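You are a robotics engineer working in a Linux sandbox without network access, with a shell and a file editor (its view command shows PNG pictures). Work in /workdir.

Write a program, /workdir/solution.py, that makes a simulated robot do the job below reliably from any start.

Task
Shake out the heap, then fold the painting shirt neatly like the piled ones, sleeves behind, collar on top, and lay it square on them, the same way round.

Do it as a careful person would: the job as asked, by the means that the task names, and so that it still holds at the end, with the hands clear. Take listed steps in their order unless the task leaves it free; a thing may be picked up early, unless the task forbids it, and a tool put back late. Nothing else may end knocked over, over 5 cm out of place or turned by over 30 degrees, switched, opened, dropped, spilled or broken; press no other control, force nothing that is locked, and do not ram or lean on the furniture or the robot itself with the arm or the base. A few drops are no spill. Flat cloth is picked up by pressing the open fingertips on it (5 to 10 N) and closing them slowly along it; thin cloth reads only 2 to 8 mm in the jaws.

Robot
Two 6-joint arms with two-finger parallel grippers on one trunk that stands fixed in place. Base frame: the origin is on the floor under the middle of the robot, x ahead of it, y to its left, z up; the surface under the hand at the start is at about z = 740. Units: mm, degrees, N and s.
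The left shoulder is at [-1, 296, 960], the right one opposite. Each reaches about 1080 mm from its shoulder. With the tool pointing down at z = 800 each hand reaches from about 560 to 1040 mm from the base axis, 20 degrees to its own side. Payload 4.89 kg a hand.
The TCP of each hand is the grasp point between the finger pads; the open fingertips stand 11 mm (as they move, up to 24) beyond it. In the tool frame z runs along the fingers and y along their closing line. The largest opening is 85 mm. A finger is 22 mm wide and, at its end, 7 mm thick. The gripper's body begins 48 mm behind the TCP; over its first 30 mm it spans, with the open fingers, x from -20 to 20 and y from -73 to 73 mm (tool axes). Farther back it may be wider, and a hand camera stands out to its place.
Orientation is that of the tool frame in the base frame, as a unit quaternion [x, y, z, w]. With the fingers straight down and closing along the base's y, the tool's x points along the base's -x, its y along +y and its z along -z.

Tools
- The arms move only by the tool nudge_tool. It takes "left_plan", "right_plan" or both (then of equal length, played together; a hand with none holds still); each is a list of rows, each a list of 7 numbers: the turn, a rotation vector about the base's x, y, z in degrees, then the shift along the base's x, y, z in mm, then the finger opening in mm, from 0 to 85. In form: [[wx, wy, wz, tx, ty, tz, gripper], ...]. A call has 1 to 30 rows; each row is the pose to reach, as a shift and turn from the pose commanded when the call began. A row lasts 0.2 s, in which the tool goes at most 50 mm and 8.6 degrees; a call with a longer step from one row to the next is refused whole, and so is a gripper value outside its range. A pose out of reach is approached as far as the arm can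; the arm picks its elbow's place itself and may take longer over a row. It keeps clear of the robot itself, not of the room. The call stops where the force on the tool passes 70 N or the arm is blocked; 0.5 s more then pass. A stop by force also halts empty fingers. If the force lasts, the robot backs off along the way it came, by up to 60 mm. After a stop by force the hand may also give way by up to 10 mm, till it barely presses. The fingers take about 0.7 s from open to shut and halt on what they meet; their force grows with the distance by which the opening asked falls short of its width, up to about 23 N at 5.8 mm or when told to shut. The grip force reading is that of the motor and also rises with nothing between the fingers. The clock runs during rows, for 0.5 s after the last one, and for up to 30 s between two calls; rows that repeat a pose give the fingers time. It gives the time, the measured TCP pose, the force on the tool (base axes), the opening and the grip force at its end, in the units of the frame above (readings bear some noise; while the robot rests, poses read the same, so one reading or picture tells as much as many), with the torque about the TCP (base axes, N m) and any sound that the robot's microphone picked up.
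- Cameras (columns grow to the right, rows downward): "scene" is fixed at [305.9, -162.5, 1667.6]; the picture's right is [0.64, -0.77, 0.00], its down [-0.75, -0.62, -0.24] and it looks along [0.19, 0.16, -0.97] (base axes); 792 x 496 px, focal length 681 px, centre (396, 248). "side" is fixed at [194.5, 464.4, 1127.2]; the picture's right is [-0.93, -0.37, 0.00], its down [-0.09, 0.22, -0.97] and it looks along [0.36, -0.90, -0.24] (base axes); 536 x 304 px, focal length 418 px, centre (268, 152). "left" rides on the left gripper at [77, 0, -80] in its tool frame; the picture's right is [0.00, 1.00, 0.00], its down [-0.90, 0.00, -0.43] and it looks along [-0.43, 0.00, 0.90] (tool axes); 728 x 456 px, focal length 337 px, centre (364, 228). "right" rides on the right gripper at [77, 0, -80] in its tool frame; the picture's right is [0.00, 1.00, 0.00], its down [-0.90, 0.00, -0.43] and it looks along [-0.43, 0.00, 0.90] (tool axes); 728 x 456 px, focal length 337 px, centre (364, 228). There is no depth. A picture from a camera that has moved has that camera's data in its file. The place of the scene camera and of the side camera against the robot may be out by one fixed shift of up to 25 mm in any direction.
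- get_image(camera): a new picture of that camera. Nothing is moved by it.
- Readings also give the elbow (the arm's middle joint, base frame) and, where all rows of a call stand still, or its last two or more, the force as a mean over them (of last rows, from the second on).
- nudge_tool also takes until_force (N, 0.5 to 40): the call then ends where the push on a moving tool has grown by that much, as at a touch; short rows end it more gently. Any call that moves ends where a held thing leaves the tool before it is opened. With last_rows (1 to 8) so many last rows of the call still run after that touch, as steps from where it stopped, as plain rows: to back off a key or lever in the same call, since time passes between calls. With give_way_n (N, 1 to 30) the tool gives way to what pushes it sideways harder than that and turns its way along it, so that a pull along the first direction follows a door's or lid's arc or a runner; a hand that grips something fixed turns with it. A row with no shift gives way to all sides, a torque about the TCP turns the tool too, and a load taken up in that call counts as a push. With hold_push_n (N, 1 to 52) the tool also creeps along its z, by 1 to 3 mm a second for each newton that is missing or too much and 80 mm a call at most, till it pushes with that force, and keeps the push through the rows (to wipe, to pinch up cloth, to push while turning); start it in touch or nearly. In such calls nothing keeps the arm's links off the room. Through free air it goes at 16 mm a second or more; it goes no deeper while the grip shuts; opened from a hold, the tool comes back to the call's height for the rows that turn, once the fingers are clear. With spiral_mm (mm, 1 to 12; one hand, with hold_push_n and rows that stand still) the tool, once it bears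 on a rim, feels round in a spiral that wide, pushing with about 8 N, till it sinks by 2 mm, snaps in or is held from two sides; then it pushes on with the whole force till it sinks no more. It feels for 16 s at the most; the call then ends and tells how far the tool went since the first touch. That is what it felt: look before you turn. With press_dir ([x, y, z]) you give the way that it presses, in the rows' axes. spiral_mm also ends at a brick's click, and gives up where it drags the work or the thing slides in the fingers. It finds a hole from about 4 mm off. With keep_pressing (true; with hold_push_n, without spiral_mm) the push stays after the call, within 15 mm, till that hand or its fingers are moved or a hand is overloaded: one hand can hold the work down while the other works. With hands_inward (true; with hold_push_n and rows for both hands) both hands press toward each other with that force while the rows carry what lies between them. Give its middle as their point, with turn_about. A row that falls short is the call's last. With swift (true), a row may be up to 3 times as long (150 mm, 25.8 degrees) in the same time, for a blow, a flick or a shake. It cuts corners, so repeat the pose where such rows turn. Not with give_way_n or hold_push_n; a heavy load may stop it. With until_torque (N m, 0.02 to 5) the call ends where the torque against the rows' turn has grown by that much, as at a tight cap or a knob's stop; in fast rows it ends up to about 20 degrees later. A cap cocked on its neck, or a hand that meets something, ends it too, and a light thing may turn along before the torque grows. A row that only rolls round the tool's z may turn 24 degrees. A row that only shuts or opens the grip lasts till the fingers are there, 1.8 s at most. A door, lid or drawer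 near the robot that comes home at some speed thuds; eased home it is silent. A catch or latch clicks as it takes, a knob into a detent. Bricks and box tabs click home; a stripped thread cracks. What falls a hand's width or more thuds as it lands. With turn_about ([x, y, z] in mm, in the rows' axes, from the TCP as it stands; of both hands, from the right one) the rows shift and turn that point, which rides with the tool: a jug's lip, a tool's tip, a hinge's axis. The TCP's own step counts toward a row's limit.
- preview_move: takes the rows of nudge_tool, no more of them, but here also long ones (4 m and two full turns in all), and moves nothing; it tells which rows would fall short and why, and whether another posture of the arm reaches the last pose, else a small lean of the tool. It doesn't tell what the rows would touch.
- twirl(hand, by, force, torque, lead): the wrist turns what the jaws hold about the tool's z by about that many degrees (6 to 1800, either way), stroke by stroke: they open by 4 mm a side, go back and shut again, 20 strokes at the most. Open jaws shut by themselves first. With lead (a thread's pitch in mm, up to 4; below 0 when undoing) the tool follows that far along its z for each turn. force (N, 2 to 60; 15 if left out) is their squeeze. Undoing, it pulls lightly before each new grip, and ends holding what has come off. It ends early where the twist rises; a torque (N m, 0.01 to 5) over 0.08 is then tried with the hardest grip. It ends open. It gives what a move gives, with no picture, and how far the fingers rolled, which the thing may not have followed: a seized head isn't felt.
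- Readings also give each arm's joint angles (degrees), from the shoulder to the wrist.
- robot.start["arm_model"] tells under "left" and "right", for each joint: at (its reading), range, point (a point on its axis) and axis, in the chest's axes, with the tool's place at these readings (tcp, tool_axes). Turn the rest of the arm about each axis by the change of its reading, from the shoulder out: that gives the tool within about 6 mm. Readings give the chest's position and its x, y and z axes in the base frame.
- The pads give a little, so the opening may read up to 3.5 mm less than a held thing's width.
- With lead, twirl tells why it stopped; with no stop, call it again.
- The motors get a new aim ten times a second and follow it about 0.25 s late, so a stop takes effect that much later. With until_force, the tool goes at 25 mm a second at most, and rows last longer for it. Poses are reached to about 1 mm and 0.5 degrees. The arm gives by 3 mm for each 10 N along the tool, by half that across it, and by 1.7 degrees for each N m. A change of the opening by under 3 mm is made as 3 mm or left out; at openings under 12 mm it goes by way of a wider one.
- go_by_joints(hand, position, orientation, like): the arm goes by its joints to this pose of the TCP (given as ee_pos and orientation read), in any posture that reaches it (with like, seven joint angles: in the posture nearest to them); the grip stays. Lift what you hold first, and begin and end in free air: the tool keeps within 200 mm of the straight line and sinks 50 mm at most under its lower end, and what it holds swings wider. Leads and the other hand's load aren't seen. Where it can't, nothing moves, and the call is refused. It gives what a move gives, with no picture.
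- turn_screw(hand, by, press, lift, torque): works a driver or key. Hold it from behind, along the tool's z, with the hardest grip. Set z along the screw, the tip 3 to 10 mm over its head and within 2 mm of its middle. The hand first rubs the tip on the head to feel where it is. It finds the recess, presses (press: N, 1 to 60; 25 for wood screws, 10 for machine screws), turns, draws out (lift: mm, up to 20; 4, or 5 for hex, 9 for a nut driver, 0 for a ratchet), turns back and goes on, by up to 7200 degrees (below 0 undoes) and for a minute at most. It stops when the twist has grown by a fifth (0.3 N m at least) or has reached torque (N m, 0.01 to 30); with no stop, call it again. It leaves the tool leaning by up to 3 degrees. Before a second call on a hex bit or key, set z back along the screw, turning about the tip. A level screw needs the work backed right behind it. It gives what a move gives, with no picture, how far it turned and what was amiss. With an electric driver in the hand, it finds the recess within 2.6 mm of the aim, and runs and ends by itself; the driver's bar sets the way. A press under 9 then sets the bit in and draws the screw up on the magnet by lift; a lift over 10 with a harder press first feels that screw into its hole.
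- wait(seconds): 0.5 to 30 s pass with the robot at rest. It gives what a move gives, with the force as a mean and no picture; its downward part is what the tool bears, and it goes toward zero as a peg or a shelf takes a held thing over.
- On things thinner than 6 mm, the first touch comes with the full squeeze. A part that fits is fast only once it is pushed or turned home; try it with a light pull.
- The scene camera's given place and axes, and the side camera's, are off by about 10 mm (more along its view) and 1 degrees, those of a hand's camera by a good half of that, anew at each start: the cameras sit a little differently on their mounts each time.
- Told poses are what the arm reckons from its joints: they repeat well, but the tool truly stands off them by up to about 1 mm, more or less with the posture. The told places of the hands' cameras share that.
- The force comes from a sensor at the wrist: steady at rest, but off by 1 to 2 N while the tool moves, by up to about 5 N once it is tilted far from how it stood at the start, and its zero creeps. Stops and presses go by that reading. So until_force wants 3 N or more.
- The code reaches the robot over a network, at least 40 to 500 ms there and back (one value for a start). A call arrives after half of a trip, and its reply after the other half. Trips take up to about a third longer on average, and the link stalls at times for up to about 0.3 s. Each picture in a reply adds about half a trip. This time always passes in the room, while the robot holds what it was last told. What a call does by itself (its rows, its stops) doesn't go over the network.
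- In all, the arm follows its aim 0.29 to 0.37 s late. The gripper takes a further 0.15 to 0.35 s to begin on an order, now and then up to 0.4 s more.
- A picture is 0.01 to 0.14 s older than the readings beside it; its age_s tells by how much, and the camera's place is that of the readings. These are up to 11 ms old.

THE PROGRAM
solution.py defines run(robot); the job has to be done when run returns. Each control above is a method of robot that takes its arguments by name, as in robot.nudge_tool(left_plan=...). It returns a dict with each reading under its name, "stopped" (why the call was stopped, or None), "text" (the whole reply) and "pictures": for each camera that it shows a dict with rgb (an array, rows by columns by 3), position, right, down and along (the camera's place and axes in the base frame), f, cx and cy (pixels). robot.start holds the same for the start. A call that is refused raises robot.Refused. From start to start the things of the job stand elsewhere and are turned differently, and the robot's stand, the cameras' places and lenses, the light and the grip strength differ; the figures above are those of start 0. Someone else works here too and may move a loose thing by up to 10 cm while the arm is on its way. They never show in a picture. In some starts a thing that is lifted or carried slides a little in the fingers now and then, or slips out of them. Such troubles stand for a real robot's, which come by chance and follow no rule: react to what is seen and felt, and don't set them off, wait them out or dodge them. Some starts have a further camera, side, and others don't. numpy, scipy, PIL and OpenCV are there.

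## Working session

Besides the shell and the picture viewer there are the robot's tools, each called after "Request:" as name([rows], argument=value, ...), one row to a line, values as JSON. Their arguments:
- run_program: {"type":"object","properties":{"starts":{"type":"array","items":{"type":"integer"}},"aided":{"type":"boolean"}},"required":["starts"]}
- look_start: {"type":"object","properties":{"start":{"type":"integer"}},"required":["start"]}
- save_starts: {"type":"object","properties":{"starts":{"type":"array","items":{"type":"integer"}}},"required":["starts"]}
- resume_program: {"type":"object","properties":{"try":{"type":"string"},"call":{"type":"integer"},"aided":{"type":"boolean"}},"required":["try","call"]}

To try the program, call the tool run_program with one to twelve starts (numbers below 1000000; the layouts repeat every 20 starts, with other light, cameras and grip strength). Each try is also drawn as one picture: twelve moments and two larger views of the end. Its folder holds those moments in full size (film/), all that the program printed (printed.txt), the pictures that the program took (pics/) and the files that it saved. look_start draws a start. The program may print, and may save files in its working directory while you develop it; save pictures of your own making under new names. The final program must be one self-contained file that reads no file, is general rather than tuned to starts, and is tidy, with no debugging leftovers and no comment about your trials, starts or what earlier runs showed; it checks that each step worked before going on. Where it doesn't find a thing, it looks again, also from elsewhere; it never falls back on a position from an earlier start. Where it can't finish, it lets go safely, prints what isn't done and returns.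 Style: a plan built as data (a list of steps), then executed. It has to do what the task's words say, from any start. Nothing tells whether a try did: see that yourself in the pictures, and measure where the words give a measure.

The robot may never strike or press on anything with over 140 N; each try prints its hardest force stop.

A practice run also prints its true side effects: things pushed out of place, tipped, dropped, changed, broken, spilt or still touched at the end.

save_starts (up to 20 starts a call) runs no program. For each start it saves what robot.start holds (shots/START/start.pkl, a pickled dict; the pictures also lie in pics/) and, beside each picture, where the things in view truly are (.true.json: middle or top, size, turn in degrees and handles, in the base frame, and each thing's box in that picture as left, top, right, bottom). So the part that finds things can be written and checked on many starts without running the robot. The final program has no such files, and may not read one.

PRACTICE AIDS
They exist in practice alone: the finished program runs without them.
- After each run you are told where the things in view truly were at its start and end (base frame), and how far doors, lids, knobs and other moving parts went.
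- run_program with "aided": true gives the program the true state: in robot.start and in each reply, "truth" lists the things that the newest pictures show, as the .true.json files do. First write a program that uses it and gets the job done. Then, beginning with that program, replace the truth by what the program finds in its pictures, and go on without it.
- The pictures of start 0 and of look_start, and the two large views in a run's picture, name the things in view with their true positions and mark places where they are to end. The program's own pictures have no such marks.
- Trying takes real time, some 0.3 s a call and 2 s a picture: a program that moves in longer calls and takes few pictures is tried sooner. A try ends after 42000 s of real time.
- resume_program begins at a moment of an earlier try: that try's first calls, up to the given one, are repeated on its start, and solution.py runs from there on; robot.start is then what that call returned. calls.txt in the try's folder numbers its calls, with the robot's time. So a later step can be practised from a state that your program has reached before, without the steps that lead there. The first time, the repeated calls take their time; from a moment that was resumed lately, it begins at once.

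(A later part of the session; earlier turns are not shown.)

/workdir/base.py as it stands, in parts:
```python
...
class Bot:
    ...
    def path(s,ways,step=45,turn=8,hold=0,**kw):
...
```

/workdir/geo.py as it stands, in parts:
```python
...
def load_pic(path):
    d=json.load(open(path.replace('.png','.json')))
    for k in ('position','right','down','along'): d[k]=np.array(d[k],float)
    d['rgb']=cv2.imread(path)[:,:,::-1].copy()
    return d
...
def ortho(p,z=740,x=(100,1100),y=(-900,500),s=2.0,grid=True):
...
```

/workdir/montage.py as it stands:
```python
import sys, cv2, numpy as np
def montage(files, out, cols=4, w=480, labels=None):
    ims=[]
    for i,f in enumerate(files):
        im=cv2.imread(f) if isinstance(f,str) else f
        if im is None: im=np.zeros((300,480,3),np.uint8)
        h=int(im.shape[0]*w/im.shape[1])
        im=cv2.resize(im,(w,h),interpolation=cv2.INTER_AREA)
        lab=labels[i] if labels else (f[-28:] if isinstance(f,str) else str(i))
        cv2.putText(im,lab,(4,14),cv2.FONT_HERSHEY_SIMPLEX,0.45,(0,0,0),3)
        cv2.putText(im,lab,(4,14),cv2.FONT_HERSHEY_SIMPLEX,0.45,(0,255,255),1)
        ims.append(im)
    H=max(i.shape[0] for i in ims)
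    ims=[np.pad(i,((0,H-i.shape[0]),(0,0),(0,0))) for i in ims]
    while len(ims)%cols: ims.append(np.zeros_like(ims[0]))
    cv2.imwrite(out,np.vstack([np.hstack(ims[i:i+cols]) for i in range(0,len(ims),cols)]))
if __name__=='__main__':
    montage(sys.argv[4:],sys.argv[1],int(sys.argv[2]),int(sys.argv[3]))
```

Request:
run_program(starts=[1,21,41,61,81,101,121,141,161,181,201,221], aided=true)

```text
start 1: the program crashed; ended at 99 s after 42 calls; force stops 0; side effects: none; picture: runs/009_start1/film.png
truly, at the start (base frame, mm): yellow painting shirt middle [417.0, -129.0, 772.0], its own corners (two of the hem, then the upper outer ends) [[496.0, -124.0, 741.0], [424.0, -133.0, 741.0], [368.0, -31.0, 741.0], [472.0, -206.0, 741.0]], the middle of its top edge [333.0, -107.0, 745.0], 20% lying open; folded painting shirt middle [409.0, -575.0, 771.0], turned -74.0 degrees; folded painting shirt middle [419.0, -563.0, 750.0], turned -77.0 degrees
truly, at the end (base frame, mm): yellow painting shirt middle [525.0, -21.0, 747.0], its own corners (two of the hem, then the upper outer ends) [[311.0, -144.0, 762.0], [319.0, 74.0, 749.0], [650.0, 86.0, 757.0], [617.0, -148.0, 741.0]], the middle of its top edge [722.0, -12.0, 747.0], 80% lying open; folded painting shirt middle [419.0, -563.0, 750.0], turned -77.0 degrees; folded painting shirt middle [409.0, -575.0, 771.0], turned -74.0 degrees
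H,S,C 0 0 0
[pinched] t=9.9 stop=None l:[372.6, -50.0, 768.1] F[-1.1, 0.0, 7.2] g4.0 r:[449.5, -350.0, 950.3] F[0.2, 0.2, -0.1] g85.2
[grasp] t=24.0 stop=None l:[479.5, 61.3, 1287.4] F[-0.4, -0.1, -0.8] g4.0 r:[471.5, 101.4, 844.6] F[-0.8, 1.1, -0.7] g2.8
[spread] t=27.0 stop=None l:[560.0, 189.5, 1150.3] F[-1.0, -1.4, 0.4] g4.0 r:[560.1, -235.3, 1149.2] F[-0.5, 1.9, -1.0] g2.8
VIEW ([[370.0, -269.0, 742.0], [483.0, -86.0, 752.0], [346.0, 205.0, 743.0], [562.0, -203.0, 741.0]], [537.0, 55.0, 743.0], 0.65, 780.0)
[pinched] t=46.0 stop=None l:[481.3, -102.5, 767.2] F[0.5, 0.5, 6.1] g1.6 r:[384.2, -258.8, 766.9] F[0.3, 1.6, 5.3] g1.6
([[517.0, -106.0, 1206.0], [516.0, 74.0, 1202.0], [545.0, 91.0, 853.0], [484.0, -179.0, 852.0]], [515.0, -9.0, 762.0], 0.2, 1218.0)
[laid] t=57.0 stop=None l:[290.7, 73.4, 778.0] F[-0.3, 0.0, 0.3] g1.6 r:[290.6, -113.2, 777.5] F[-0.1, -1.0, -0.3] g1.6
VIEW ([[313.0, -135.0, 763.0], [318.0, 74.0, 767.0], [656.0, 85.0, 757.0], [617.0, -148.0, 741.0]], [724.0, -15.0, 747.0], 0.78, 774.0)
sleeve not out 1
[pinched] t=76.1 stop=None l:[334.5, 76.8, 768.5] F[-2.2, 0.4, 9.8] g2.8 r:[587.9, 176.4, 766.2] F[-1.0, -1.4, 6.8] g0.0
[folded] t=79.7 stop=None l:[335.0, 47.6, 771.0] F[1.1, -0.5, -1.1] g2.4 r:[594.7, -32.1, 771.5] F[-0.9, 1.1, 0.4] g0.0
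VIEW ([[311.0, -144.0, 762.0], [319.0, 74.0, 749.0], [650.0, 86.0, 757.0], [617.0, -148.0, 741.0]], [722.0, -12.0, 747.0], 0.8, 774.0)
sleeve not out -1
[pinched] t=98.7 stop=None l:[600.4, -209.6, 834.7] F[0.1, -0.5, 0.2] g0.0 r:[329.0, -136.5, 816.3] F[-0.2, 0.6, 0.4] g0.0
Traceback (most recent call last):
  File "solution.py", line 219, in run
    turn_over(b,{far:(g_s,R0),near:(g_h,R0)},n+out*92,out,p0,-60 if not dy else -50)
    ~~~~~~~~~^^^^^^^^^^^^^^^^^^^^^^^^^^^^^^^^^^^^^^^^^^^^^^^^^^^^^^^^^^^^^^^^^^^^^^^
  File "solution.py", line 170, in turn_over
    b.rows(plans); b.say('folded')
    ~~~~~~^^^^^^^
  File "solution.py", line 34, in rows
    s.take(s.r.nudge_tool(**args,**kw))
           ~~~~~~~~~~~~~~^^^^^^^^^^^^^
Refused: row 1 steps farther than a row can; nothing moved

start 21: the program ran to its end; ended at 174 s after 68 calls; force stops 0; side effects: none; picture: runs/009_start21/film.png
truly, at the start (base frame, mm): yellow painting shirt middle [417.0, -129.0, 772.0], its own corners (two of the hem, then the upper outer ends) [[496.0, -124.0, 741.0], [424.0, -133.0, 741.0], [368.0, -31.0, 741.0], [472.0, -206.0, 741.0]], the middle of its top edge [333.0, -107.0, 745.0], 20% lying open; folded painting shirt middle [409.0, -575.0, 771.0], turned -74.0 degrees; folded painting shirt middle [419.0, -563.0, 750.0], turned -77.0 degrees
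truly, at the end (base frame, mm): yellow painting shirt middle [487.0, -19.0, 759.0], its own corners (two of the hem, then the upper outer ends) [[386.0, -137.0, 751.0], [350.0, 71.0, 750.0], [480.0, -6.0, 758.0], [512.0, -67.0, 749.0]], the middle of its top edge [421.0, -27.0, 758.0], 33% lying open
 ([[312.0, -158.0, 760.0], [299.0, 95.0, 761.0], [607.0, 212.0, 747.0], [578.0, -213.0, 741.0]], [698.0, -23.0, 746.0], 0.9, 777.0)
[pinched] t=79.8 stop=None l:[316.1, 87.2, 766.6] F[-0.1, 0.3, 6.7] g2.3 r:[574.0, 183.1, 766.9] F[0.6, 0.1, 7.2] g3.1
[folded] t=83.8 stop=None l:[316.2, 24.1, 771.3] F[1.1, 0.7, 1.1] g2.3 r:[578.2, -60.1, 770.6] F[-2.3, 2.4, 6.7] g3.1
VIEW ([[311.0, -159.0, 763.0], [307.0, 69.0, 749.0], [608.0, -15.0, 782.0], [578.0, -213.0, 741.0]], [697.0, -23.0, 743.0], 0.67, 785.0)
sleeve not out -1
[pinched] t=111.0 stop=None l:[573.7, -212.5, 767.9] F[-0.1, 0.1, 7.1] g5.7 r:[328.4, -150.0, 767.5] F[1.8, 0.3, 6.8] g2.7
[folded] t=114.9 stop=None l:[568.1, -12.9, 773.0] F[-1.9, -1.7, 7.5] g4.8 r:[326.4, -86.4, 771.2] F[1.9, -1.3, 2.7] g2.7
VIEW ([[330.0, -123.0, 746.0], [306.0, 72.0, 750.0], [603.0, -12.0, 763.0], [579.0, -47.0, 772.0]], [692.0, -37.0, 742.0], 0.47, 798.0)
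[pinched] t=134.7 stop=None l:[429.2, 369.5, 1000.2] F[0.1, -0.3, -0.3] g30.0 r:[695.1, -36.1, 767.3] F[-0.5, 2.1, 8.7] g2.1
[folded] t=139.4 stop=None l:[429.4, 369.5, 1000.1] F[0.3, -0.1, -0.4] g30.0 r:[332.8, -25.9, 785.3] F[1.2, -1.5, 1.7] g2.1
VIEW ([[329.0, -125.0, 746.0], [306.0, 73.0, 750.0], [438.0, -7.0, 762.0], [454.0, -45.0, 761.0]], [347.0, -29.0, 765.0], 0.3, 823.0)
{'name': 'yellow painting shirt', 'centre': [426.0, -28.0, 762.0], 'corners': [[300.0, 107.0, 748.0], [277.0, -104.0, 747.0], [502.0, -106.0, 752.0], [503.0, 46.0, 756.0]], 'top_z': 823.0, 'own_corners': [[329.0, -125.0, 746.0], [306.0, 73.0, 750.0], [438.0, -7.0, 762.0], [454.0, -45.0, 761.0]], 'lies_open': 0.3, 'neck': [347.0, -29.0, 765.0]}
[pinched] t=157.7 stop=None l:[430.1, 371.0, 1000.3] F[0.6, -0.3, -0.5] g30.0 r:[348.3, -26.0, 769.1] F[-0.1, -0.7, 6.5] g2.1
[lifted] t=161.8 stop=None l:[480.9, 329.6, 950.1] F[-0.7, -0.6, -1.5] g84.8 r:[479.9, -20.5, 1047.5] F[0.1, -0.2, -0.6] g2.1
([[352.0, -134.0, 751.0], [315.0, 71.0, 749.0], [425.0, -36.0, 845.0], [453.0, -67.0, 817.0]], [473.0, -21.0, 1018.0], 0.28, 1037.0)
VIEW ([[386.0, -137.0, 751.0], [350.0, 71.0, 750.0], [480.0, -6.0, 758.0], [512.0, -67.0, 749.0]], [421.0, -27.0, 758.0], 0.33, 808.0)
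{'name': 'yellow painting shirt', 'centre': [487.0, -19.0, 759.0], 'corners': [[327.0, -108.0, 756.0], [562.0, -93.0, 764.0], [568.0, 54.0, 757.0], [342.0, 105.0, 749.0]], 'top_z': 808.0, 'own_corners': [[386.0, -137.0, 751.0], [350.0, 71.0, 750.0], [480.0, -6.0, 758.0], [512.0, -67.0, 749.0]], 'lies_open': 0.33, 'neck': [421.0, -27.0, 758.0]}

start 41: the program crashed; ended at 126 s after 52 calls; force stops 1, the hardest at 98 N; side effects: none; picture: runs/009_start41/film.png
truly, at the start (base frame, mm): yellow painting shirt middle [417.0, -129.0, 772.0], its own corners (two of the hem, then the upper outer ends) [[496.0, -124.0, 741.0], [424.0, -133.0, 741.0], [368.0, -31.0, 741.0], [472.0, -206.0, 741.0]], the middle of its top edge [333.0, -107.0, 745.0], 20% lying open; folded painting shirt middle [409.0, -575.0, 771.0], turned -74.0 degrees; folded painting shirt middle [419.0, -563.0, 750.0], turned -77.0 degrees
truly, at the end (base frame, mm): yellow painting shirt middle [421.0, 37.0, 755.0], its own corners (two of the hem, then the upper outer ends) [[286.0, -152.0, 743.0], [266.0, 106.0, 747.0], [611.0, 168.0, 757.0], [495.0, 69.0, 770.0]], the middle of its top edge [357.0, 121.0, 750.0], 44% lying open
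88.0)
[pinched] t=50.7 stop=None l:[458.5, -75.4, 768.1] F[-0.1, -0.4, 8.5] g3.3 r:[325.9, -263.8, 765.0] F[-1.1, -0.3, 6.0] g2.6
([[499.0, -147.0, 1215.0], [500.0, 109.0, 1215.0], [537.0, 144.0, 895.0], [509.0, 68.0, 1025.0]], [518.0, 116.0, 1156.0], 0.18, 1245.0)
[laid] t=62.8 stop=None l:[287.3, 97.1, 775.1] F[-0.1, 1.3, -0.2] g3.3 r:[287.2, -137.6, 775.7] F[0.2, 0.0, -2.4] g2.6
VIEW ([[285.0, -145.0, 742.0], [273.0, 114.0, 754.0], [612.0, 167.0, 757.0], [495.0, 71.0, 771.0]], [358.0, 123.0, 750.0], 0.42, 802.0)
sleeve not out 1
[pinched] t=81.9 stop=None l:[284.2, 121.2, 792.5] F[0.6, 0.4, 0.9] g0.0 r:[130.5, 104.7, 821.2] F[-0.6, -1.4, 6.1] g0.0
[folded] t=83.0 stop=None l:[285.1, 121.2, 767.1] F[1.2, -0.9, 1.8] g0.0 r:[130.7, 104.6, 821.2] F[-0.3, -1.3, 5.4] g0.0
VIEW ([[285.0, -145.0, 742.0], [270.0, 109.0, 747.0], [612.0, 167.0, 757.0], [496.0, 71.0, 771.0]], [359.0, 124.0, 750.0], 0.43, 802.0)
sleeve not out -1
[pinched] t=106.5 stop=None l:[457.3, -82.1, 764.2] F[-0.4, 2.1, 7.2] g0.0 r:[286.4, -131.4, 768.2] F[-1.5, 1.0, 6.7] g2.0
[folded] t=108.3 stop=stopped in row 6 (right hand): the force on the tool passed its limit at 98 N (the readings are from after the stop); the commanded pose is now the measured one l:[428.5, -65.4, 820.2] F[0.1, -0.3, -0.8] g0.0 r:[292.6, -131.8, 770.3] F[1.1, 0.5, 2.0] g2.0
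VIEW ([[286.0, -152.0, 743.0], [266.0, 106.0, 747.0], [611.0, 168.0, 757.0], [495.0, 69.0, 770.0]], [357.0, 121.0, 750.0], 0.44, 790.0)
[pinched] t=125.5 stop=None l:[430.2, 369.9, 1000.0] F[0.5, 0.5, -0.8] g30.0 r:[353.5, 114.3, 878.7] F[-0.6, -0.5, 0.9] g30.4
Traceback (most recent call last):
  File "solution.py", line 233, in run
    turn_over(b,{'right':(g,R0)},mid+a*5,out,p0,p1,N=18,zend=28); hs=['right']
    ~~~~~~~~~^^^^^^^^^^^^^^^^^^^^^^^^^^^^^^^^^^^^^^^^^^^^^^^^^^^
  File "solution.py", line 170, in turn_over
    b.rows(plans); b.say('folded')
    ~~~~~~^^^^^^^
  File "solution.py", line 34, in rows
    s.take(s.r.nudge_tool(**args,**kw))
           ~~~~~~~~~~~~~~^^^^^^^^^^^^^
Refused: row 1 steps farther than a row can; nothing moved

start 61: the program ran to its end; ended at 156 s after 68 calls; force stops 0; side effects: none; picture: runs/009_start61/film.png
truly, at the start (base frame, mm): yellow painting shirt middle [417.0, -129.0, 772.0], its own corners (two of the hem, then the upper outer ends) [[496.0, -124.0, 741.0], [424.0, -133.0, 741.0], [368.0, -31.0, 741.0], [472.0, -206.0, 741.0]], the middle of its top edge [333.0, -107.0, 745.0], 20% lying open; folded painting shirt middle [409.0, -575.0, 771.0], turned -74.0 degrees; folded painting shirt middle [419.0, -563.0, 750.0], turned -77.0 degrees
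truly, at the end (base frame, mm): yellow painting shirt middle [472.0, -35.0, 753.0], its own corners (two of the hem, then the upper outer ends) [[321.0, -140.0, 757.0], [323.0, 70.0, 761.0], [507.0, -34.0, 750.0], [524.0, -142.0, 757.0]], the middle of its top edge [458.0, -21.0, 762.0], 48% lying open
42.0, 747.0], 0.77, 773.0)
[pinched] t=74.9 stop=None l:[346.9, 97.1, 767.9] F[-0.7, 0.2, 6.1] g2.0 r:[582.2, 173.7, 768.2] F[1.0, -1.8, 8.1] g2.7
[folded] t=78.5 stop=None l:[343.1, 45.6, 770.8] F[-0.3, 0.6, 0.7] g2.0 r:[568.0, -58.1, 769.8] F[0.2, -0.8, 2.0] g2.7
VIEW ([[323.0, -139.0, 770.0], [323.0, 67.0, 762.0], [577.0, -57.0, 782.0], [622.0, -141.0, 752.0]], [693.0, -35.0, 748.0], 0.62, 782.0)
sleeve not out -1
[pinched] t=101.6 stop=None l:[563.1, -230.3, 765.6] F[-1.2, 2.3, 9.0] g0.0 r:[338.8, -139.5, 767.9] F[-0.2, -0.8, 5.2] g0.0
[folded] t=105.3 stop=None l:[574.8, -22.1, 769.7] F[0.0, -1.2, 0.7] g0.0 r:[340.6, -86.8, 771.6] F[1.4, -2.0, -0.9] g0.0
VIEW ([[317.0, -139.0, 758.0], [323.0, 68.0, 761.0], [587.0, -50.0, 766.0], [614.0, -141.0, 753.0]], [692.0, -39.0, 748.0], 0.63, 776.0)
[pinched] t=124.7 stop=None l:[666.9, 43.4, 768.2] F[-1.0, -0.3, 7.0] g2.0 r:[666.0, -122.8, 768.1] F[-1.6, -0.4, 7.7] g1.2
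[folded] t=127.4 stop=stopped in row 11 (right hand): the held thing left the tool; the commanded pose is now the measured one l:[471.5, 46.0, 893.3] F[0.1, -0.1, -1.0] g2.0 r:[470.0, -120.2, 893.7] F[-0.1, 1.0, 0.1] g0.0
VIEW ([[321.0, -140.0, 757.0], [323.0, 70.0, 761.0], [507.0, -34.0, 750.0], [524.0, -142.0, 757.0]], [458.0, -21.0, 762.0], 0.48, 789.0)
{'name': 'yellow painting shirt', 'centre': [472.0, -35.0, 753.0], 'corners': [[295.0, -135.0, 751.0], [572.0, -182.0, 754.0], [559.0, 68.0, 762.0], [279.0, 80.0, 742.0]], 'top_z': 789.0, 'own_corners': [[321.0, -140.0, 757.0], [323.0, 70.0, 761.0], [507.0, -34.0, 750.0], [524.0, -142.0, 757.0]], 'lies_open': 0.48, 'neck': [458.0, -21.0, 762.0]}
[pinched] t=140.6 stop=None l:[429.9, 370.1, 1000.2] F[0.0, 0.7, 0.1] g29.9 r:[348.7, -35.7, 777.5] F[0.3, -0.4, 0.8] g0.0
[lifted] t=144.4 stop=None l:[480.1, 329.7, 949.9] F[-0.5, -0.8, 1.5] g85.2 r:[480.2, -20.5, 1049.5] F[0.1, -0.1, 0.3] g0.0
([[321.0, -140.0, 757.0], [323.0, 70.0, 761.0], [507.0, -34.0, 750.0], [524.0, -142.0, 757.0]], [458.0, -21.0, 762.0], 0.48, 789.0)
VIEW ([[321.0, -140.0, 757.0], [323.0, 70.0, 761.0], [507.0, -34.0, 750.0], [524.0, -142.0, 757.0]], [458.0, -21.0, 762.0], 0.48, 789.0)
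{'name': 'yellow painting shirt', 'centre': [472.0, -35.0, 753.0], 'corners': [[295.0, -136.0, 751.0], [572.0, -182.0, 754.0], [559.0, 68.0, 762.0], [279.0, 79.0, 742.0]], 'top_z': 789.0, 'own_corners': [[321.0, -140.0, 757.0], [323.0, 70.0, 761.0], [507.0, -34.0, 750.0], [524.0, -142.0, 757.0]], 'lies_open': 0.48, 'neck': [458.0, -21.0, 762.0]}

start 81: the program crashed; ended at 72 s after 31 calls; force stops 0; side effects: none; picture: runs/009_start81/film.png
truly, at the start (base frame, mm): yellow painting shirt middle [417.0, -129.0, 772.0], its own corners (two of the hem, then the upper outer ends) [[496.0, -124.0, 741.0], [424.0, -133.0, 741.0], [368.0, -31.0, 741.0], [472.0, -206.0, 741.0]], the middle of its top edge [333.0, -107.0, 745.0], 20% lying open; folded painting shirt middle [409.0, -575.0, 771.0], turned -74.0 degrees; folded painting shirt middle [419.0, -563.0, 750.0], turned -77.0 degrees
truly, at the end (base frame, mm): yellow painting shirt middle [445.0, -35.0, 758.0], its own corners (two of the hem, then the upper outer ends) [[608.0, 67.0, 746.0], [335.0, 102.0, 743.0], [555.0, 36.0, 742.0], [361.0, -152.0, 741.0]], the middle of its top edge [373.0, -24.0, 761.0], 35% lying open
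H,S,C 0 1 1
[pinched] t=9.5 stop=None l:[372.7, -49.8, 768.1] F[0.2, -1.8, 7.6] g3.6 r:[449.5, -350.5, 950.0] F[0.5, -0.5, 0.1] g85.3
[grasp] t=24.2 stop=None l:[479.1, 61.1, 1287.9] F[0.0, 0.3, -1.1] g3.2 r:[500.2, 101.8, 845.2] F[0.0, 1.2, 3.1] g4.3
[spread] t=27.1 stop=None l:[559.9, 189.9, 1150.6] F[0.1, -1.7, -0.2] g3.2 r:[560.0, -234.7, 1150.4] F[-0.1, 2.5, 1.5] g4.3
VIEW ([[368.0, -218.0, 753.0], [517.0, -36.0, 747.0], [351.0, 189.0, 741.0], [347.0, -259.0, 744.0]], [439.0, -40.0, 746.0], 0.42, 790.0)
[pinched] t=48.7 stop=None l:[511.9, -53.1, 766.7] F[-1.7, 0.6, 7.1] g2.4 r:[383.3, -210.6, 768.7] F[-0.5, 1.4, 6.7] g2.0
([[546.0, 78.0, 921.0], [512.0, 85.0, 1200.0], [484.0, 43.0, 856.0], [504.0, -164.0, 1155.0]], [483.0, -6.0, 1098.0], 0.18, 1221.0)
[laid] t=59.7 stop=None l:[291.3, 84.1, 778.1] F[0.0, -0.2, -0.1] g2.4 r:[291.3, -123.5, 778.1] F[2.6, -0.3, -0.1] g2.0
VIEW ([[608.0, 67.0, 746.0], [335.0, 102.0, 743.0], [555.0, 36.0, 742.0], [361.0, -152.0, 741.0]], [373.0, -24.0, 761.0], 0.35, 790.0)
sleeve not out 1
[pinched] t=72.1 stop=None l:[393.5, 265.0, 950.1] F[0.2, 0.3, 0.1] g0.0 r:[322.0, 196.7, 879.5] F[0.6, 0.4, 0.3] g0.0
Traceback (most recent call last):
  File "solution.py", line 219, in run
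    turn_over(b,{far:(g_s,R0),near:(g_h,R0)},n+out*92,out,p0,-60 if not dy else -50)
    ~~~~~~~~~^^^^^^^^^^^^^^^^^^^^^^^^^^^^^^^^^^^^^^^^^^^^^^^^^^^^^^^^^^^^^^^^^^^^^^^
  File "solution.py", line 170, in turn_over
    b.rows(plans); b.say('folded')
    ~~~~~~^^^^^^^
  File "solution.py", line 34, in rows
    s.take(s.r.nudge_tool(**args,**kw))
           ~~~~~~~~~~~~~~^^^^^^^^^^^^^
Refused: row 1 steps farther than a row can; nothing moved

start 101: the program crashed; ended at 126 s after 52 calls; force stops 1, the hardest at 132 N; side effects: none; picture: runs/009_start101/film.png
truly, at the start (base frame, mm): yellow painting shirt middle [417.0, -129.0, 772.0], its own corners (two of the hem, then the upper outer ends) [[496.0, -124.0, 741.0], [424.0, -133.0, 741.0], [368.0, -31.0, 741.0], [472.0, -206.0, 741.0]], the middle of its top edge [333.0, -107.0, 745.0], 20% lying open; folded painting shirt middle [409.0, -575.0, 771.0], turned -74.0 degrees; folded painting shirt middle [419.0, -563.0, 750.0], turned -77.0 degrees
truly, at the end (base frame, mm): yellow painting shirt middle [424.0, 45.0, 752.0], its own corners (two of the hem, then the upper outer ends) [[305.0, -151.0, 750.0], [296.0, 80.0, 745.0], [580.0, 123.0, 741.0], [439.0, 91.0, 769.0]], the middle of its top edge [361.0, 160.0, 742.0], 39% lying open
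.0], [370.0, -221.0, 754.0]], [492.0, 2.0, 743.0], 0.48, 778.0)
[pinched] t=51.0 stop=None l:[452.0, -105.8, 767.8] F[0.3, -1.2, 6.7] g3.1 r:[375.5, -260.6, 769.1] F[-0.6, 1.0, 6.3] g4.4
([[519.0, -118.0, 1206.0], [509.0, 77.0, 1208.0], [553.0, 104.0, 872.0], [556.0, 44.0, 1083.0]], [555.0, 107.0, 1134.0], 0.17, 1229.0)
[laid] t=63.0 stop=None l:[291.3, 68.6, 778.0] F[0.2, -0.1, 0.9] g2.7 r:[291.9, -108.4, 778.0] F[1.5, 0.8, -0.3] g2.0
VIEW ([[315.0, -123.0, 771.0], [294.0, 85.0, 753.0], [585.0, 154.0, 743.0], [439.0, 73.0, 771.0]], [363.0, 149.0, 742.0], 0.38, 791.0)
sleeve not out 1
[pinched] t=84.8 stop=None l:[304.5, 94.1, 770.8] F[-1.3, 1.4, 5.9] g2.4 r:[143.0, 89.0, 821.0] F[-0.8, -1.6, 7.8] g0.0
[folded] t=86.0 stop=None l:[305.2, 93.9, 768.7] F[2.1, 0.5, 24.9] g2.4 r:[142.9, 89.0, 821.1] F[-0.7, -1.7, 7.9] g0.0
VIEW ([[320.0, -150.0, 761.0], [295.0, 77.0, 745.0], [584.0, 153.0, 743.0], [437.0, 86.0, 771.0]], [360.0, 158.0, 742.0], 0.39, 790.0)
[pinched] t=107.5 stop=None l:[549.3, 130.8, 768.0] F[-0.3, 1.2, 6.9] g4.8 r:[313.3, -109.5, 767.2] F[-1.0, -1.5, 7.7] g2.4
[folded] t=109.0 stop=stopped in row 4 (right hand): the force on the tool passed its limit at 132 N (the readings are from after the stop); the commanded pose is now the measured one l:[537.6, 134.3, 794.2] F[1.2, 0.5, -1.4] g4.8 r:[320.6, -107.7, 769.6] F[3.4, 1.0, 2.8] g2.4
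VIEW ([[305.0, -151.0, 750.0], [296.0, 80.0, 745.0], [580.0, 123.0, 741.0], [439.0, 91.0, 769.0]], [361.0, 160.0, 742.0], 0.39, 785.0)
[pinched] t=125.8 stop=None l:[270.8, 160.6, 833.1] F[0.0, -0.2, 0.5] g0.0 r:[432.6, 111.0, 822.8] F[0.4, -0.3, 1.1] g0.0
Traceback (most recent call last):
  File "solution.py", line 239, in run
    turn_over(b,spec,mid+a*5,out,0,-45,N=18,zend=28); hs=HANDS
    ~~~~~~~~~^^^^^^^^^^^^^^^^^^^^^^^^^^^^^^^^^^^^^^^
  File "solution.py", line 170, in turn_over
    b.rows(plans); b.say('folded')
    ~~~~~~^^^^^^^
  File "solution.py", line 34, in rows
    s.take(s.r.nudge_tool(**args,**kw))
           ~~~~~~~~~~~~~~^^^^^^^^^^^^^
Refused: row 1 steps farther than a row can; nothing moved

start 121: the program crashed; ended at 74 s after 31 calls; force stops 0; side effects: none; picture: runs/009_start121/film.png
truly, at the start (base frame, mm): yellow painting shirt middle [417.0, -129.0, 772.0], its own corners (two of the hem, then the upper outer ends) [[496.0, -125.0, 741.0], [424.0, -133.0, 741.0], [368.0, -31.0, 741.0], [472.0, -206.0, 741.0]], the middle of its top edge [333.0, -107.0, 745.0], 20% lying open; folded painting shirt middle [409.0, -575.0, 771.0], turned -74.0 degrees; folded painting shirt middle [418.0, -563.0, 750.0], turned -77.0 degrees
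truly, at the end (base frame, mm): yellow painting shirt middle [419.0, 45.0, 753.0], its own corners (two of the hem, then the upper outer ends) [[309.0, -148.0, 757.0], [277.0, 105.0, 751.0], [582.0, 172.0, 741.0], [483.0, 86.0, 751.0]], the middle of its top edge [342.0, 138.0, 749.0], 42% lying open
H,S,C 2 0 2
[pinched] t=9.7 stop=None l:[372.7, -49.7, 767.9] F[-0.8, -1.3, 7.3] g3.9 r:[450.2, -349.7, 950.3] F[-0.2, 0.7, -0.2] g85.2
[grasp] t=22.6 stop=None l:[479.6, 60.6, 1287.7] F[-0.2, -0.4, -0.7] g3.9 r:[458.9, 107.9, 844.3] F[-0.7, 0.7, 0.1] g5.1
[spread] t=25.6 stop=None l:[560.1, 189.7, 1150.8] F[-1.0, -3.2, 0.6] g3.9 r:[559.7, -234.9, 1149.9] F[-1.2, 2.7, -0.8] g5.1
VIEW ([[350.0, -286.0, 742.0], [476.0, -80.0, 762.0], [345.0, 199.0, 741.0], [359.0, -228.0, 743.0]], [459.0, -23.0, 742.0], 0.45, 786.0)
[pinched] t=44.3 stop=None l:[465.3, -86.7, 768.0] F[-0.8, 1.2, 6.6] g3.6 r:[350.9, -272.8, 766.4] F[-1.1, -0.3, 6.4] g3.9
([[501.0, -132.0, 1211.0], [497.0, 106.0, 1229.0], [488.0, 168.0, 910.0], [486.0, 63.0, 1033.0]], [502.0, 133.0, 1172.0], 0.17, 1232.0)
[laid] t=57.2 stop=None l:[288.1, 90.4, 775.0] F[0.0, -1.2, 1.0] g3.3 r:[288.3, -130.8, 774.6] F[0.5, -1.8, 0.7] g3.6
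VIEW ([[309.0, -148.0, 757.0], [277.0, 105.0, 751.0], [582.0, 172.0, 741.0], [483.0, 86.0, 751.0]], [342.0, 138.0, 749.0], 0.42, 793.0)
sleeve not out 1
[pinched] t=74.0 stop=None l:[279.6, 120.7, 816.5] F[-0.6, -0.7, 0.3] g0.0 r:[117.5, 71.7, 823.1] F[0.5, -3.0, 5.8] g0.0
Traceback (most recent call last):
  File "solution.py", line 219, in run
    turn_over(b,{far:(g_s,R0),near:(g_h,R0)},n+out*92,out,p0,-60 if not dy else -50)
    ~~~~~~~~~^^^^^^^^^^^^^^^^^^^^^^^^^^^^^^^^^^^^^^^^^^^^^^^^^^^^^^^^^^^^^^^^^^^^^^^
  File "solution.py", line 170, in turn_over
    b.rows(plans); b.say('folded')
    ~~~~~~^^^^^^^
  File "solution.py", line 34, in rows
    s.take(s.r.nudge_tool(**args,**kw))
           ~~~~~~~~~~~~~~^^^^^^^^^^^^^
Refused: row 1 steps farther than a row can; nothing moved

start 141: the program ran to its end; ended at 152 s after 68 calls; force stops 0; side effects: none; picture: runs/009_start141/film.png
truly, at the start (base frame, mm): yellow painting shirt middle [417.0, -129.0, 772.0], its own corners (two of the hem, then the upper outer ends) [[496.0, -124.0, 741.0], [424.0, -133.0, 741.0], [368.0, -31.0, 741.0], [472.0, -206.0, 741.0]], the middle of its top edge [333.0, -107.0, 745.0], 20% lying open; folded painting shirt middle [409.0, -575.0, 771.0], turned -74.0 degrees; folded painting shirt middle [419.0, -563.0, 750.0], turned -77.0 degrees
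truly, at the end (base frame, mm): yellow painting shirt middle [584.0, -41.0, 767.0], its own corners (two of the hem, then the upper outer ends) [[596.0, -64.0, 747.0], [645.0, -36.0, 794.0], [577.0, 4.0, 741.0], [620.0, -66.0, 758.0]], the middle of its top edge [517.0, -7.0, 742.0], 18% lying open
 0.3] g2.7
VIEW ([[322.0, -143.0, 768.0], [295.0, 80.0, 765.0], [591.0, 192.0, 750.0], [569.0, -227.0, 752.0]], [706.0, -22.0, 742.0], 0.8, 781.0)
[pinched] t=73.8 stop=None l:[311.4, 71.8, 766.5] F[2.0, -0.1, 7.2] g3.3 r:[558.3, 163.3, 766.8] F[-0.3, -0.2, 6.9] g3.6
[folded] t=77.4 stop=None l:[312.4, 39.3, 770.5] F[-1.0, -1.3, 2.4] g3.3 r:[561.6, -39.5, 770.1] F[-3.6, -0.1, 0.6] g3.6
VIEW ([[322.0, -147.0, 767.0], [302.0, 42.0, 764.0], [556.0, 10.0, 770.0], [569.0, -227.0, 752.0]], [700.0, -16.0, 747.0], 0.64, 788.0)
sleeve not out -1
[pinched] t=99.9 stop=None l:[582.0, -211.4, 766.7] F[-0.3, 0.2, 7.1] g2.7 r:[338.8, -134.5, 768.2] F[0.2, 0.8, 5.7] g2.7
[folded] t=103.5 stop=None l:[576.1, -12.4, 771.3] F[0.5, 2.4, 5.6] g2.7 r:[336.7, -101.1, 771.3] F[-1.1, 4.5, 1.6] g2.7
VIEW ([[302.0, -126.0, 764.0], [300.0, 44.0, 764.0], [552.0, 17.0, 769.0], [579.0, -54.0, 765.0]], [696.0, -13.0, 742.0], 0.49, 788.0)
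[pinched] t=122.1 stop=None l:[429.7, 369.6, 999.8] F[0.5, -0.1, 0.0] g30.0 r:[299.1, -39.8, 767.5] F[-1.4, -1.2, 8.4] g1.5
[folded] t=126.5 stop=None l:[429.8, 369.6, 999.7] F[0.6, 0.1, 0.2] g30.0 r:[694.1, -13.9, 802.7] F[0.0, 1.6, -0.1] g1.5
VIEW ([[610.0, -64.0, 770.0], [567.0, -47.0, 798.0], [557.0, 19.0, 764.0], [586.0, -54.0, 760.0]], [697.0, -12.0, 742.0], 0.25, 817.0)
{'name': 'yellow painting shirt', 'centre': [568.0, -23.0, 759.0], 'corners': [[488.0, 69.0, 765.0], [489.0, -104.0, 766.0], [688.0, -83.0, 745.0], [700.0, 45.0, 742.0]], 'top_z': 817.0, 'own_corners': [[610.0, -64.0, 770.0], [567.0, -47.0, 798.0], [557.0, 19.0, 764.0], [586.0, -54.0, 760.0]], 'lies_open': 0.25, 'neck': [697.0, -12.0, 742.0]}
[pinched] t=138.5 stop=None l:[429.7, 370.0, 1000.2] F[1.0, -1.1, -0.3] g30.0 r:[525.0, -24.5, 772.3] F[-0.2, -0.2, 7.3] g4.5
[lifted] t=142.3 stop=None l:[480.1, 330.5, 949.8] F[1.4, 2.0, 0.4] g85.2 r:[479.4, -20.6, 1047.9] F[0.3, 0.2, -1.5] g3.9
([[557.0, -34.0, 933.0], [508.0, -37.0, 1056.0], [488.0, 21.0, 968.0], [533.0, -34.0, 991.0]], [558.0, -11.0, 830.0], 0.13, 1073.0)
VIEW ([[596.0, -64.0, 747.0], [645.0, -36.0, 794.0], [577.0, 4.0, 741.0], [620.0, -66.0, 758.0]], [517.0, -7.0, 742.0], 0.18, 823.0)
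{'name': 'yellow painting shirt', 'centre': [584.0, -41.0, 767.0], 'corners': [[471.0, 6.0, 755.0], [604.0, -141.0, 754.0], [677.0, 13.0, 747.0], [566.0, 53.0, 757.0]], 'top_z': 823.0, 'own_corners': [[596.0, -64.0, 747.0], [645.0, -36.0, 794.0], [577.0, 4.0, 741.0], [620.0, -66.0, 758.0]], 'lies_open': 0.18, 'neck': [517.0, -7.0, 742.0]}

start 161: the program crashed; ended at 80 s after 31 calls; force stops 0; side effects: none; picture: runs/009_start161/film.png
truly, at the start (base frame, mm): yellow painting shirt middle [417.0, -129.0, 772.0], its own corners (two of the hem, then the upper outer ends) [[496.0, -124.0, 741.0], [424.0, -133.0, 741.0], [368.0, -31.0, 741.0], [472.0, -206.0, 741.0]], the middle of its top edge [333.0, -107.0, 745.0], 20% lying open; folded painting shirt middle [409.0, -575.0, 771.0], turned -74.0 degrees; folded painting shirt middle [419.0, -563.0, 750.0], turned -77.0 degrees
truly, at the end (base frame, mm): yellow painting shirt middle [457.0, 17.0, 752.0], its own corners (two of the hem, then the upper outer ends) [[292.0, -75.0, 754.0], [538.0, -151.0, 742.0], [603.0, 188.0, 751.0], [465.0, 94.0, 761.0]], the middle of its top edge [351.0, 141.0, 742.0], 55% lying open
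H,S,C 0 2 2
[pinched] t=10.4 stop=None l:[372.9, -48.8, 768.1] F[-0.3, -2.1, 7.3] g4.0 r:[450.1, -350.1, 950.2] F[0.5, -0.3, 0.1] g85.3
[grasp] t=25.9 stop=None l:[479.5, 60.6, 1287.4] F[0.2, 0.3, -0.2] g4.0 r:[467.9, 104.0, 843.1] F[0.5, 1.4, -1.0] g5.0
[spread] t=29.1 stop=None l:[559.6, 189.2, 1150.3] F[0.6, -1.6, 0.4] g4.0 r:[560.3, -234.9, 1150.1] F[1.6, 2.8, -1.9] g5.0
VIEW ([[376.0, -275.0, 748.0], [429.0, -93.0, 751.0], [342.0, 189.0, 745.0], [362.0, -235.0, 741.0]], [444.0, -25.0, 742.0], 0.38, 788.0)
[pinched] t=50.6 stop=None l:[430.9, -110.9, 767.9] F[1.2, 1.3, 8.0] g1.4 r:[387.7, -261.4, 764.6] F[-1.6, 3.5, 4.7] g2.2
([[513.0, -100.0, 1198.0], [407.0, -40.0, 938.0], [567.0, 68.0, 893.0], [527.0, 74.0, 1050.0]], [544.0, 70.0, 1150.0], 0.17, 1219.0)
[laid] t=62.9 stop=None l:[290.6, 60.7, 778.2] F[0.4, -0.3, 1.7] g1.4 r:[290.9, -100.3, 777.9] F[1.9, -1.5, 1.6] g2.2
VIEW ([[292.0, -75.0, 754.0], [538.0, -151.0, 742.0], [603.0, 188.0, 751.0], [465.0, 94.0, 761.0]], [351.0, 141.0, 742.0], 0.55, 798.0)
[pinched] t=79.4 stop=None l:[470.5, 162.0, 944.7] F[-0.4, 0.3, 0.3] g0.0 r:[584.9, 149.0, 880.8] F[0.6, 0.2, 0.0] g0.0
Traceback (most recent call last):
  File "solution.py", line 219, in run
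    turn_over(b,{far:(g_s,R0),near:(g_h,R0)},n+out*92,out,p0,-60 if not dy else -50)
    ~~~~~~~~~^^^^^^^^^^^^^^^^^^^^^^^^^^^^^^^^^^^^^^^^^^^^^^^^^^^^^^^^^^^^^^^^^^^^^^^
  File "solution.py", line 170, in turn_over
    b.rows(plans); b.say('folded')
    ~~~~~~^^^^^^^
  File "solution.py", line 34, in rows
    s.take(s.r.nudge_tool(**args,**kw))
           ~~~~~~~~~~~~~~^^^^^^^^^^^^^
Refused: row 1 steps farther than a row can; nothing moved

start 181: the program crashed; ended at 76 s after 31 calls; force stops 0; side effects: none; picture: runs/009_start181/film.png
truly, at the start (base frame, mm): yellow painting shirt middle [417.0, -129.0, 772.0], its own corners (two of the hem, then the upper outer ends) [[496.0, -124.0, 741.0], [424.0, -133.0, 741.0], [368.0, -31.0, 741.0], [472.0, -206.0, 741.0]], the middle of its top edge [333.0, -107.0, 745.0], 20% lying open; folded painting shirt middle [409.0, -575.0, 771.0], turned -74.0 degrees; folded painting shirt middle [419.0, -563.0, 750.0], turned -77.0 degrees
truly, at the end (base frame, mm): yellow painting shirt middle [437.0, 6.0, 754.0], its own corners (two of the hem, then the upper outer ends) [[301.0, -82.0, 767.0], [472.0, -6.0, 741.0], [540.0, 109.0, 741.0], [443.0, 49.0, 758.0]], the middle of its top edge [381.0, 126.0, 745.0], 39% lying open
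H,S,C 1 0 3
[pinched] t=10.0 stop=None l:[372.5, -49.9, 767.8] F[-0.2, -1.5, 7.2] g3.8 r:[449.4, -350.4, 950.1] F[-0.1, 0.0, 0.3] g85.0
[grasp] t=25.9 stop=None l:[479.3, 61.3, 1287.0] F[-0.4, -0.5, -1.0] g3.5 r:[471.6, 112.5, 845.6] F[-0.2, 0.9, -0.1] g6.6
[spread] t=28.9 stop=None l:[560.0, 189.1, 1150.0] F[-1.1, -2.6, -0.2] g3.5 r:[559.4, -234.9, 1149.1] F[-0.6, 1.7, -0.6] g6.3
VIEW ([[359.0, -260.0, 742.0], [402.0, -101.0, 746.0], [347.0, 195.0, 741.0], [345.0, -239.0, 751.0]], [444.0, -22.0, 742.0], 0.39, 790.0)
[pinched] t=47.5 stop=None l:[401.5, -118.2, 769.4] F[0.1, 1.0, 6.4] g2.4 r:[367.5, -246.0, 769.3] F[0.6, -0.5, 6.1] g3.1
([[506.0, -88.0, 1211.0], [435.0, 14.0, 955.0], [565.0, 90.0, 887.0], [533.0, 17.0, 1074.0]], [546.0, 90.0, 1144.0], 0.14, 1232.0)
[laid] t=58.8 stop=None l:[291.0, 48.2, 778.3] F[0.0, -1.0, 0.2] g2.1 r:[291.0, -88.0, 777.8] F[-0.9, 0.9, 0.0] g3.1
VIEW ([[301.0, -82.0, 767.0], [472.0, -6.0, 741.0], [540.0, 109.0, 741.0], [443.0, 49.0, 758.0]], [381.0, 126.0, 745.0], 0.39, 788.0)
sleeve not out 1
[pinched] t=75.8 stop=None l:[459.4, 69.4, 892.5] F[-0.1, 0.5, 0.5] g0.0 r:[573.8, 2.9, 875.2] F[1.8, 0.0, 1.1] g0.0
Traceback (most recent call last):
  File "solution.py", line 219, in run
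    turn_over(b,{far:(g_s,R0),near:(g_h,R0)},n+out*92,out,p0,-60 if not dy else -50)
    ~~~~~~~~~^^^^^^^^^^^^^^^^^^^^^^^^^^^^^^^^^^^^^^^^^^^^^^^^^^^^^^^^^^^^^^^^^^^^^^^
  File "solution.py", line 170, in turn_over
    b.rows(plans); b.say('folded')
    ~~~~~~^^^^^^^
  File "solution.py", line 34, in rows
    s.take(s.r.nudge_tool(**args,**kw))
           ~~~~~~~~~~~~~~^^^^^^^^^^^^^
Refused: row 1 steps farther than a row can; nothing moved

start 201: the program crashed; ended at 95 s after 42 calls; force stops 1, the hardest at 102 N; side effects: none; picture: runs/009_start201/film.png
truly, at the start (base frame, mm): yellow painting shirt middle [417.0, -129.0, 772.0], its own corners (two of the hem, then the upper outer ends) [[496.0, -124.0, 741.0], [424.0, -133.0, 741.0], [368.0, -31.0, 741.0], [472.0, -206.0, 741.0]], the middle of its top edge [333.0, -107.0, 745.0], 20% lying open; folded painting shirt middle [409.0, -575.0, 771.0], turned -74.0 degrees; folded painting shirt middle [419.0, -563.0, 750.0], turned -77.0 degrees; washing tub middle [834.0, -7.0, 1405.0], turned -90.0 degrees
truly, at the end (base frame, mm): yellow painting shirt middle [426.0, 49.0, 756.0], its own corners (two of the hem, then the upper outer ends) [[278.0, -113.0, 754.0], [292.0, 84.0, 747.0], [569.0, 97.0, 741.0], [436.0, 75.0, 751.0]], the middle of its top edge [356.0, 145.0, 742.0], 38% lying open
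 -0.2, 0.3] g85.2
[grasp] t=24.6 stop=None l:[479.7, 61.0, 1287.4] F[0.4, 0.1, -0.8] g4.0 r:[468.7, 101.6, 845.2] F[1.0, -1.1, 1.9] g4.3
[spread] t=27.5 stop=None l:[560.0, 189.8, 1150.4] F[-0.9, -0.7, 0.7] g4.0 r:[559.8, -234.2, 1150.1] F[0.4, 0.5, 1.1] g4.3
VIEW ([[373.0, -272.0, 743.0], [426.0, -94.0, 747.0], [345.0, 196.0, 741.0], [361.0, -225.0, 741.0]], [460.0, -16.0, 742.0], 0.41, 790.0)
[pinched] t=49.5 stop=None l:[417.2, -104.5, 768.8] F[-1.1, -0.4, 6.8] g4.0 r:[370.6, -258.6, 766.4] F[0.0, 0.5, 5.2] g3.6
([[499.0, -107.0, 1219.0], [498.0, 75.0, 1225.0], [427.0, 103.0, 902.0], [525.0, 76.0, 1081.0]], [501.0, 125.0, 1152.0], 0.17, 1234.0)
[laid] t=60.2 stop=None l:[287.9, 62.6, 775.0] F[2.5, 1.1, 0.7] g4.0 r:[287.3, -102.6, 775.0] F[-0.4, -1.5, 0.9] g3.6
VIEW ([[278.0, -113.0, 754.0], [289.0, 77.0, 750.0], [569.0, 97.0, 741.0], [436.0, 75.0, 752.0]], [353.0, 139.0, 742.0], 0.38, 807.0)
sleeve not out 1
[pinched] t=76.2 stop=None l:[302.7, 88.9, 791.8] F[0.2, -0.5, 0.3] g0.0 r:[130.5, 95.8, 821.4] F[-0.2, -1.7, 6.2] g0.0
[folded] t=77.4 stop=stopped in row 2 (left hand): the force on the tool passed its limit at 102 N (the readings are from after the stop); the commanded pose is now the measured one l:[304.3, 87.8, 768.7] F[0.1, 0.3, 6.0] g0.0 r:[130.3, 96.0, 821.5] F[0.6, -0.1, 0.4] g0.0
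VIEW ([[278.0, -113.0, 754.0], [292.0, 84.0, 747.0], [569.0, 97.0, 741.0], [436.0, 75.0, 751.0]], [356.0, 145.0, 742.0], 0.38, 806.0)
[pinched] t=95.1 stop=None l:[528.5, 83.4, 877.6] F[0.1, -0.3, 0.5] g0.0 r:[277.2, -95.1, 846.8] F[0.0, 0.0, 0.9] g0.0
Traceback (most recent call last):
  File "solution.py", line 219, in run
    turn_over(b,{far:(g_s,R0),near:(g_h,R0)},n+out*92,out,p0,-60 if not dy else -50)
    ~~~~~~~~~^^^^^^^^^^^^^^^^^^^^^^^^^^^^^^^^^^^^^^^^^^^^^^^^^^^^^^^^^^^^^^^^^^^^^^^
  File "solution.py", line 170, in turn_over
    b.rows(plans); b.say('folded')
    ~~~~~~^^^^^^^
  File "solution.py", line 34, in rows
    s.take(s.r.nudge_tool(**args,**kw))
           ~~~~~~~~~~~~~~^^^^^^^^^^^^^
Refused: row 1 steps farther than a row can; nothing moved

start 221: the program crashed; ended at 70 s after 31 calls; force stops 0; side effects: none; picture: runs/009_start221/film.png
truly, at the start (base frame, mm): yellow painting shirt middle [417.0, -129.0, 772.0], its own corners (two of the hem, then the upper outer ends) [[496.0, -124.0, 741.0], [424.0, -133.0, 741.0], [368.0, -31.0, 741.0], [472.0, -206.0, 741.0]], the middle of its top edge [333.0, -107.0, 745.0], 20% lying open; folded painting shirt middle [409.0, -575.0, 771.0], turned -74.0 degrees; folded painting shirt middle [419.0, -563.0, 750.0], turned -77.0 degrees
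truly, at the end (base frame, mm): yellow painting shirt middle [564.0, -116.0, 758.0], its own corners (two of the hem, then the upper outer ends) [[330.0, -133.0, 755.0], [575.0, -182.0, 761.0], [536.0, -82.0, 741.0], [644.0, -150.0, 785.0]], the middle of its top edge [672.0, -120.0, 742.0], 28% lying open
H,S,C 3 2 3
[pinched] t=9.6 stop=None l:[372.2, -49.5, 767.9] F[-0.1, -1.6, 7.2] g3.7 r:[449.6, -350.6, 950.1] F[-0.5, -0.3, 0.1] g85.1
[grasp] t=25.0 stop=None l:[479.3, 61.1, 1287.3] F[0.3, -0.4, -0.9] g3.2 r:[468.2, 108.2, 846.0] F[1.9, 0.2, -1.6] g2.8
[spread] t=27.9 stop=None l:[559.9, 189.9, 1150.0] F[0.7, -3.3, 0.6] g3.2 r:[559.5, -234.5, 1149.8] F[1.0, 1.3, -1.8] g2.8
VIEW ([[347.0, -277.0, 742.0], [443.0, -95.0, 750.0], [361.0, 204.0, 746.0], [370.0, -228.0, 755.0]], [488.0, -8.0, 742.0], 0.45, 786.0)
[pinched] t=44.9 stop=None l:[427.3, -104.7, 767.6] F[-0.8, -1.6, 7.0] g0.0 r:[345.8, -257.1, 768.3] F[0.2, 1.9, 8.3] g2.1
([[528.0, -114.0, 1190.0], [588.0, -130.0, 941.0], [399.0, -123.0, 741.0], [553.0, -142.0, 863.0]], [546.0, -81.0, 747.0], 0.13, 1219.0)
[laid] t=56.0 stop=None l:[291.0, 69.2, 777.2] F[-1.3, -1.8, -1.2] g0.0 r:[291.4, -109.5, 777.2] F[0.3, -1.4, -0.8] g1.6
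VIEW ([[330.0, -133.0, 755.0], [575.0, -182.0, 761.0], [536.0, -82.0, 741.0], [644.0, -150.0, 785.0]], [672.0, -120.0, 742.0], 0.28, 794.0)
sleeve not out 1
[pinched] t=69.4 stop=None l:[374.7, 46.8, 915.8] F[0.1, -0.2, 0.0] g0.0 r:[514.1, 43.8, 875.8] F[0.0, 0.0, 0.2] g0.0
Traceback (most recent call last):
  File "solution.py", line 219, in run
    turn_over(b,{far:(g_s,R0),near:(g_h,R0)},n+out*92,out,p0,-60 if not dy else -50)
    ~~~~~~~~~^^^^^^^^^^^^^^^^^^^^^^^^^^^^^^^^^^^^^^^^^^^^^^^^^^^^^^^^^^^^^^^^^^^^^^^
  File "solution.py", line 170, in turn_over
    b.rows(plans); b.say('folded')
    ~~~~~~^^^^^^^
  File "solution.py", line 34, in rows
    s.take(s.r.nudge_tool(**args,**kw))
           ~~~~~~~~~~~~~~^^^^^^^^^^^^^
Refused: row 1 steps farther than a row can; nothing moved
```

```bash
cd /workdir; cat > sheet.py <<'EOF'
import sys,glob,os
from geo import *
from montage import montage
def tile(f,x=(230,830),y=(-320,280),s=1.5):
    p=load_pic(f)
    if p['along'][2]<-0.93 and p['position'][2]>1000 and 'scene' not in f: return ortho(p,z=745,x=x,y=y,s=s,grid=False)
    im=p['rgb'][:,:,::-1]; H,W=im.shape[:2]; o=np.zeros((W,W,3),np.uint8); o[(W-H)//2:(W-H)//2+H]=im; return o
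if __name__=='__main__':
    cols,w=int(sys.argv[1]),int(sys.argv[2]); ims=[];labs=[]
    for d in sys.argv[3:]:
        sl=slice(None)
        if ':' in d: d,a,bb=d.split(':'); sl=slice(int(a) if a else None,int(bb) if bb else None)
        fs=[f for f in sorted(glob.glob(f'runs/{d}/pics/*.png'),key=lambda f:int(os.path.basename(f).split('_')[0])) if '/000_' not in f][sl]
        for f in fs: ims.append(tile(f)); labs.append(d.split('start')[1]+' '+os.path.basename(f)[:-4])
        while len(ims)%cols: ims.append(np.zeros((10,10,3),np.uint8)); labs.append('')
    montage(ims,'tmp/m.png',cols,w,labs)
EOF
python3 sheet.py 5 390 009_start21 009_start141 009_start61:1:6 009_start1:1:6
```

```text
(no output)
```

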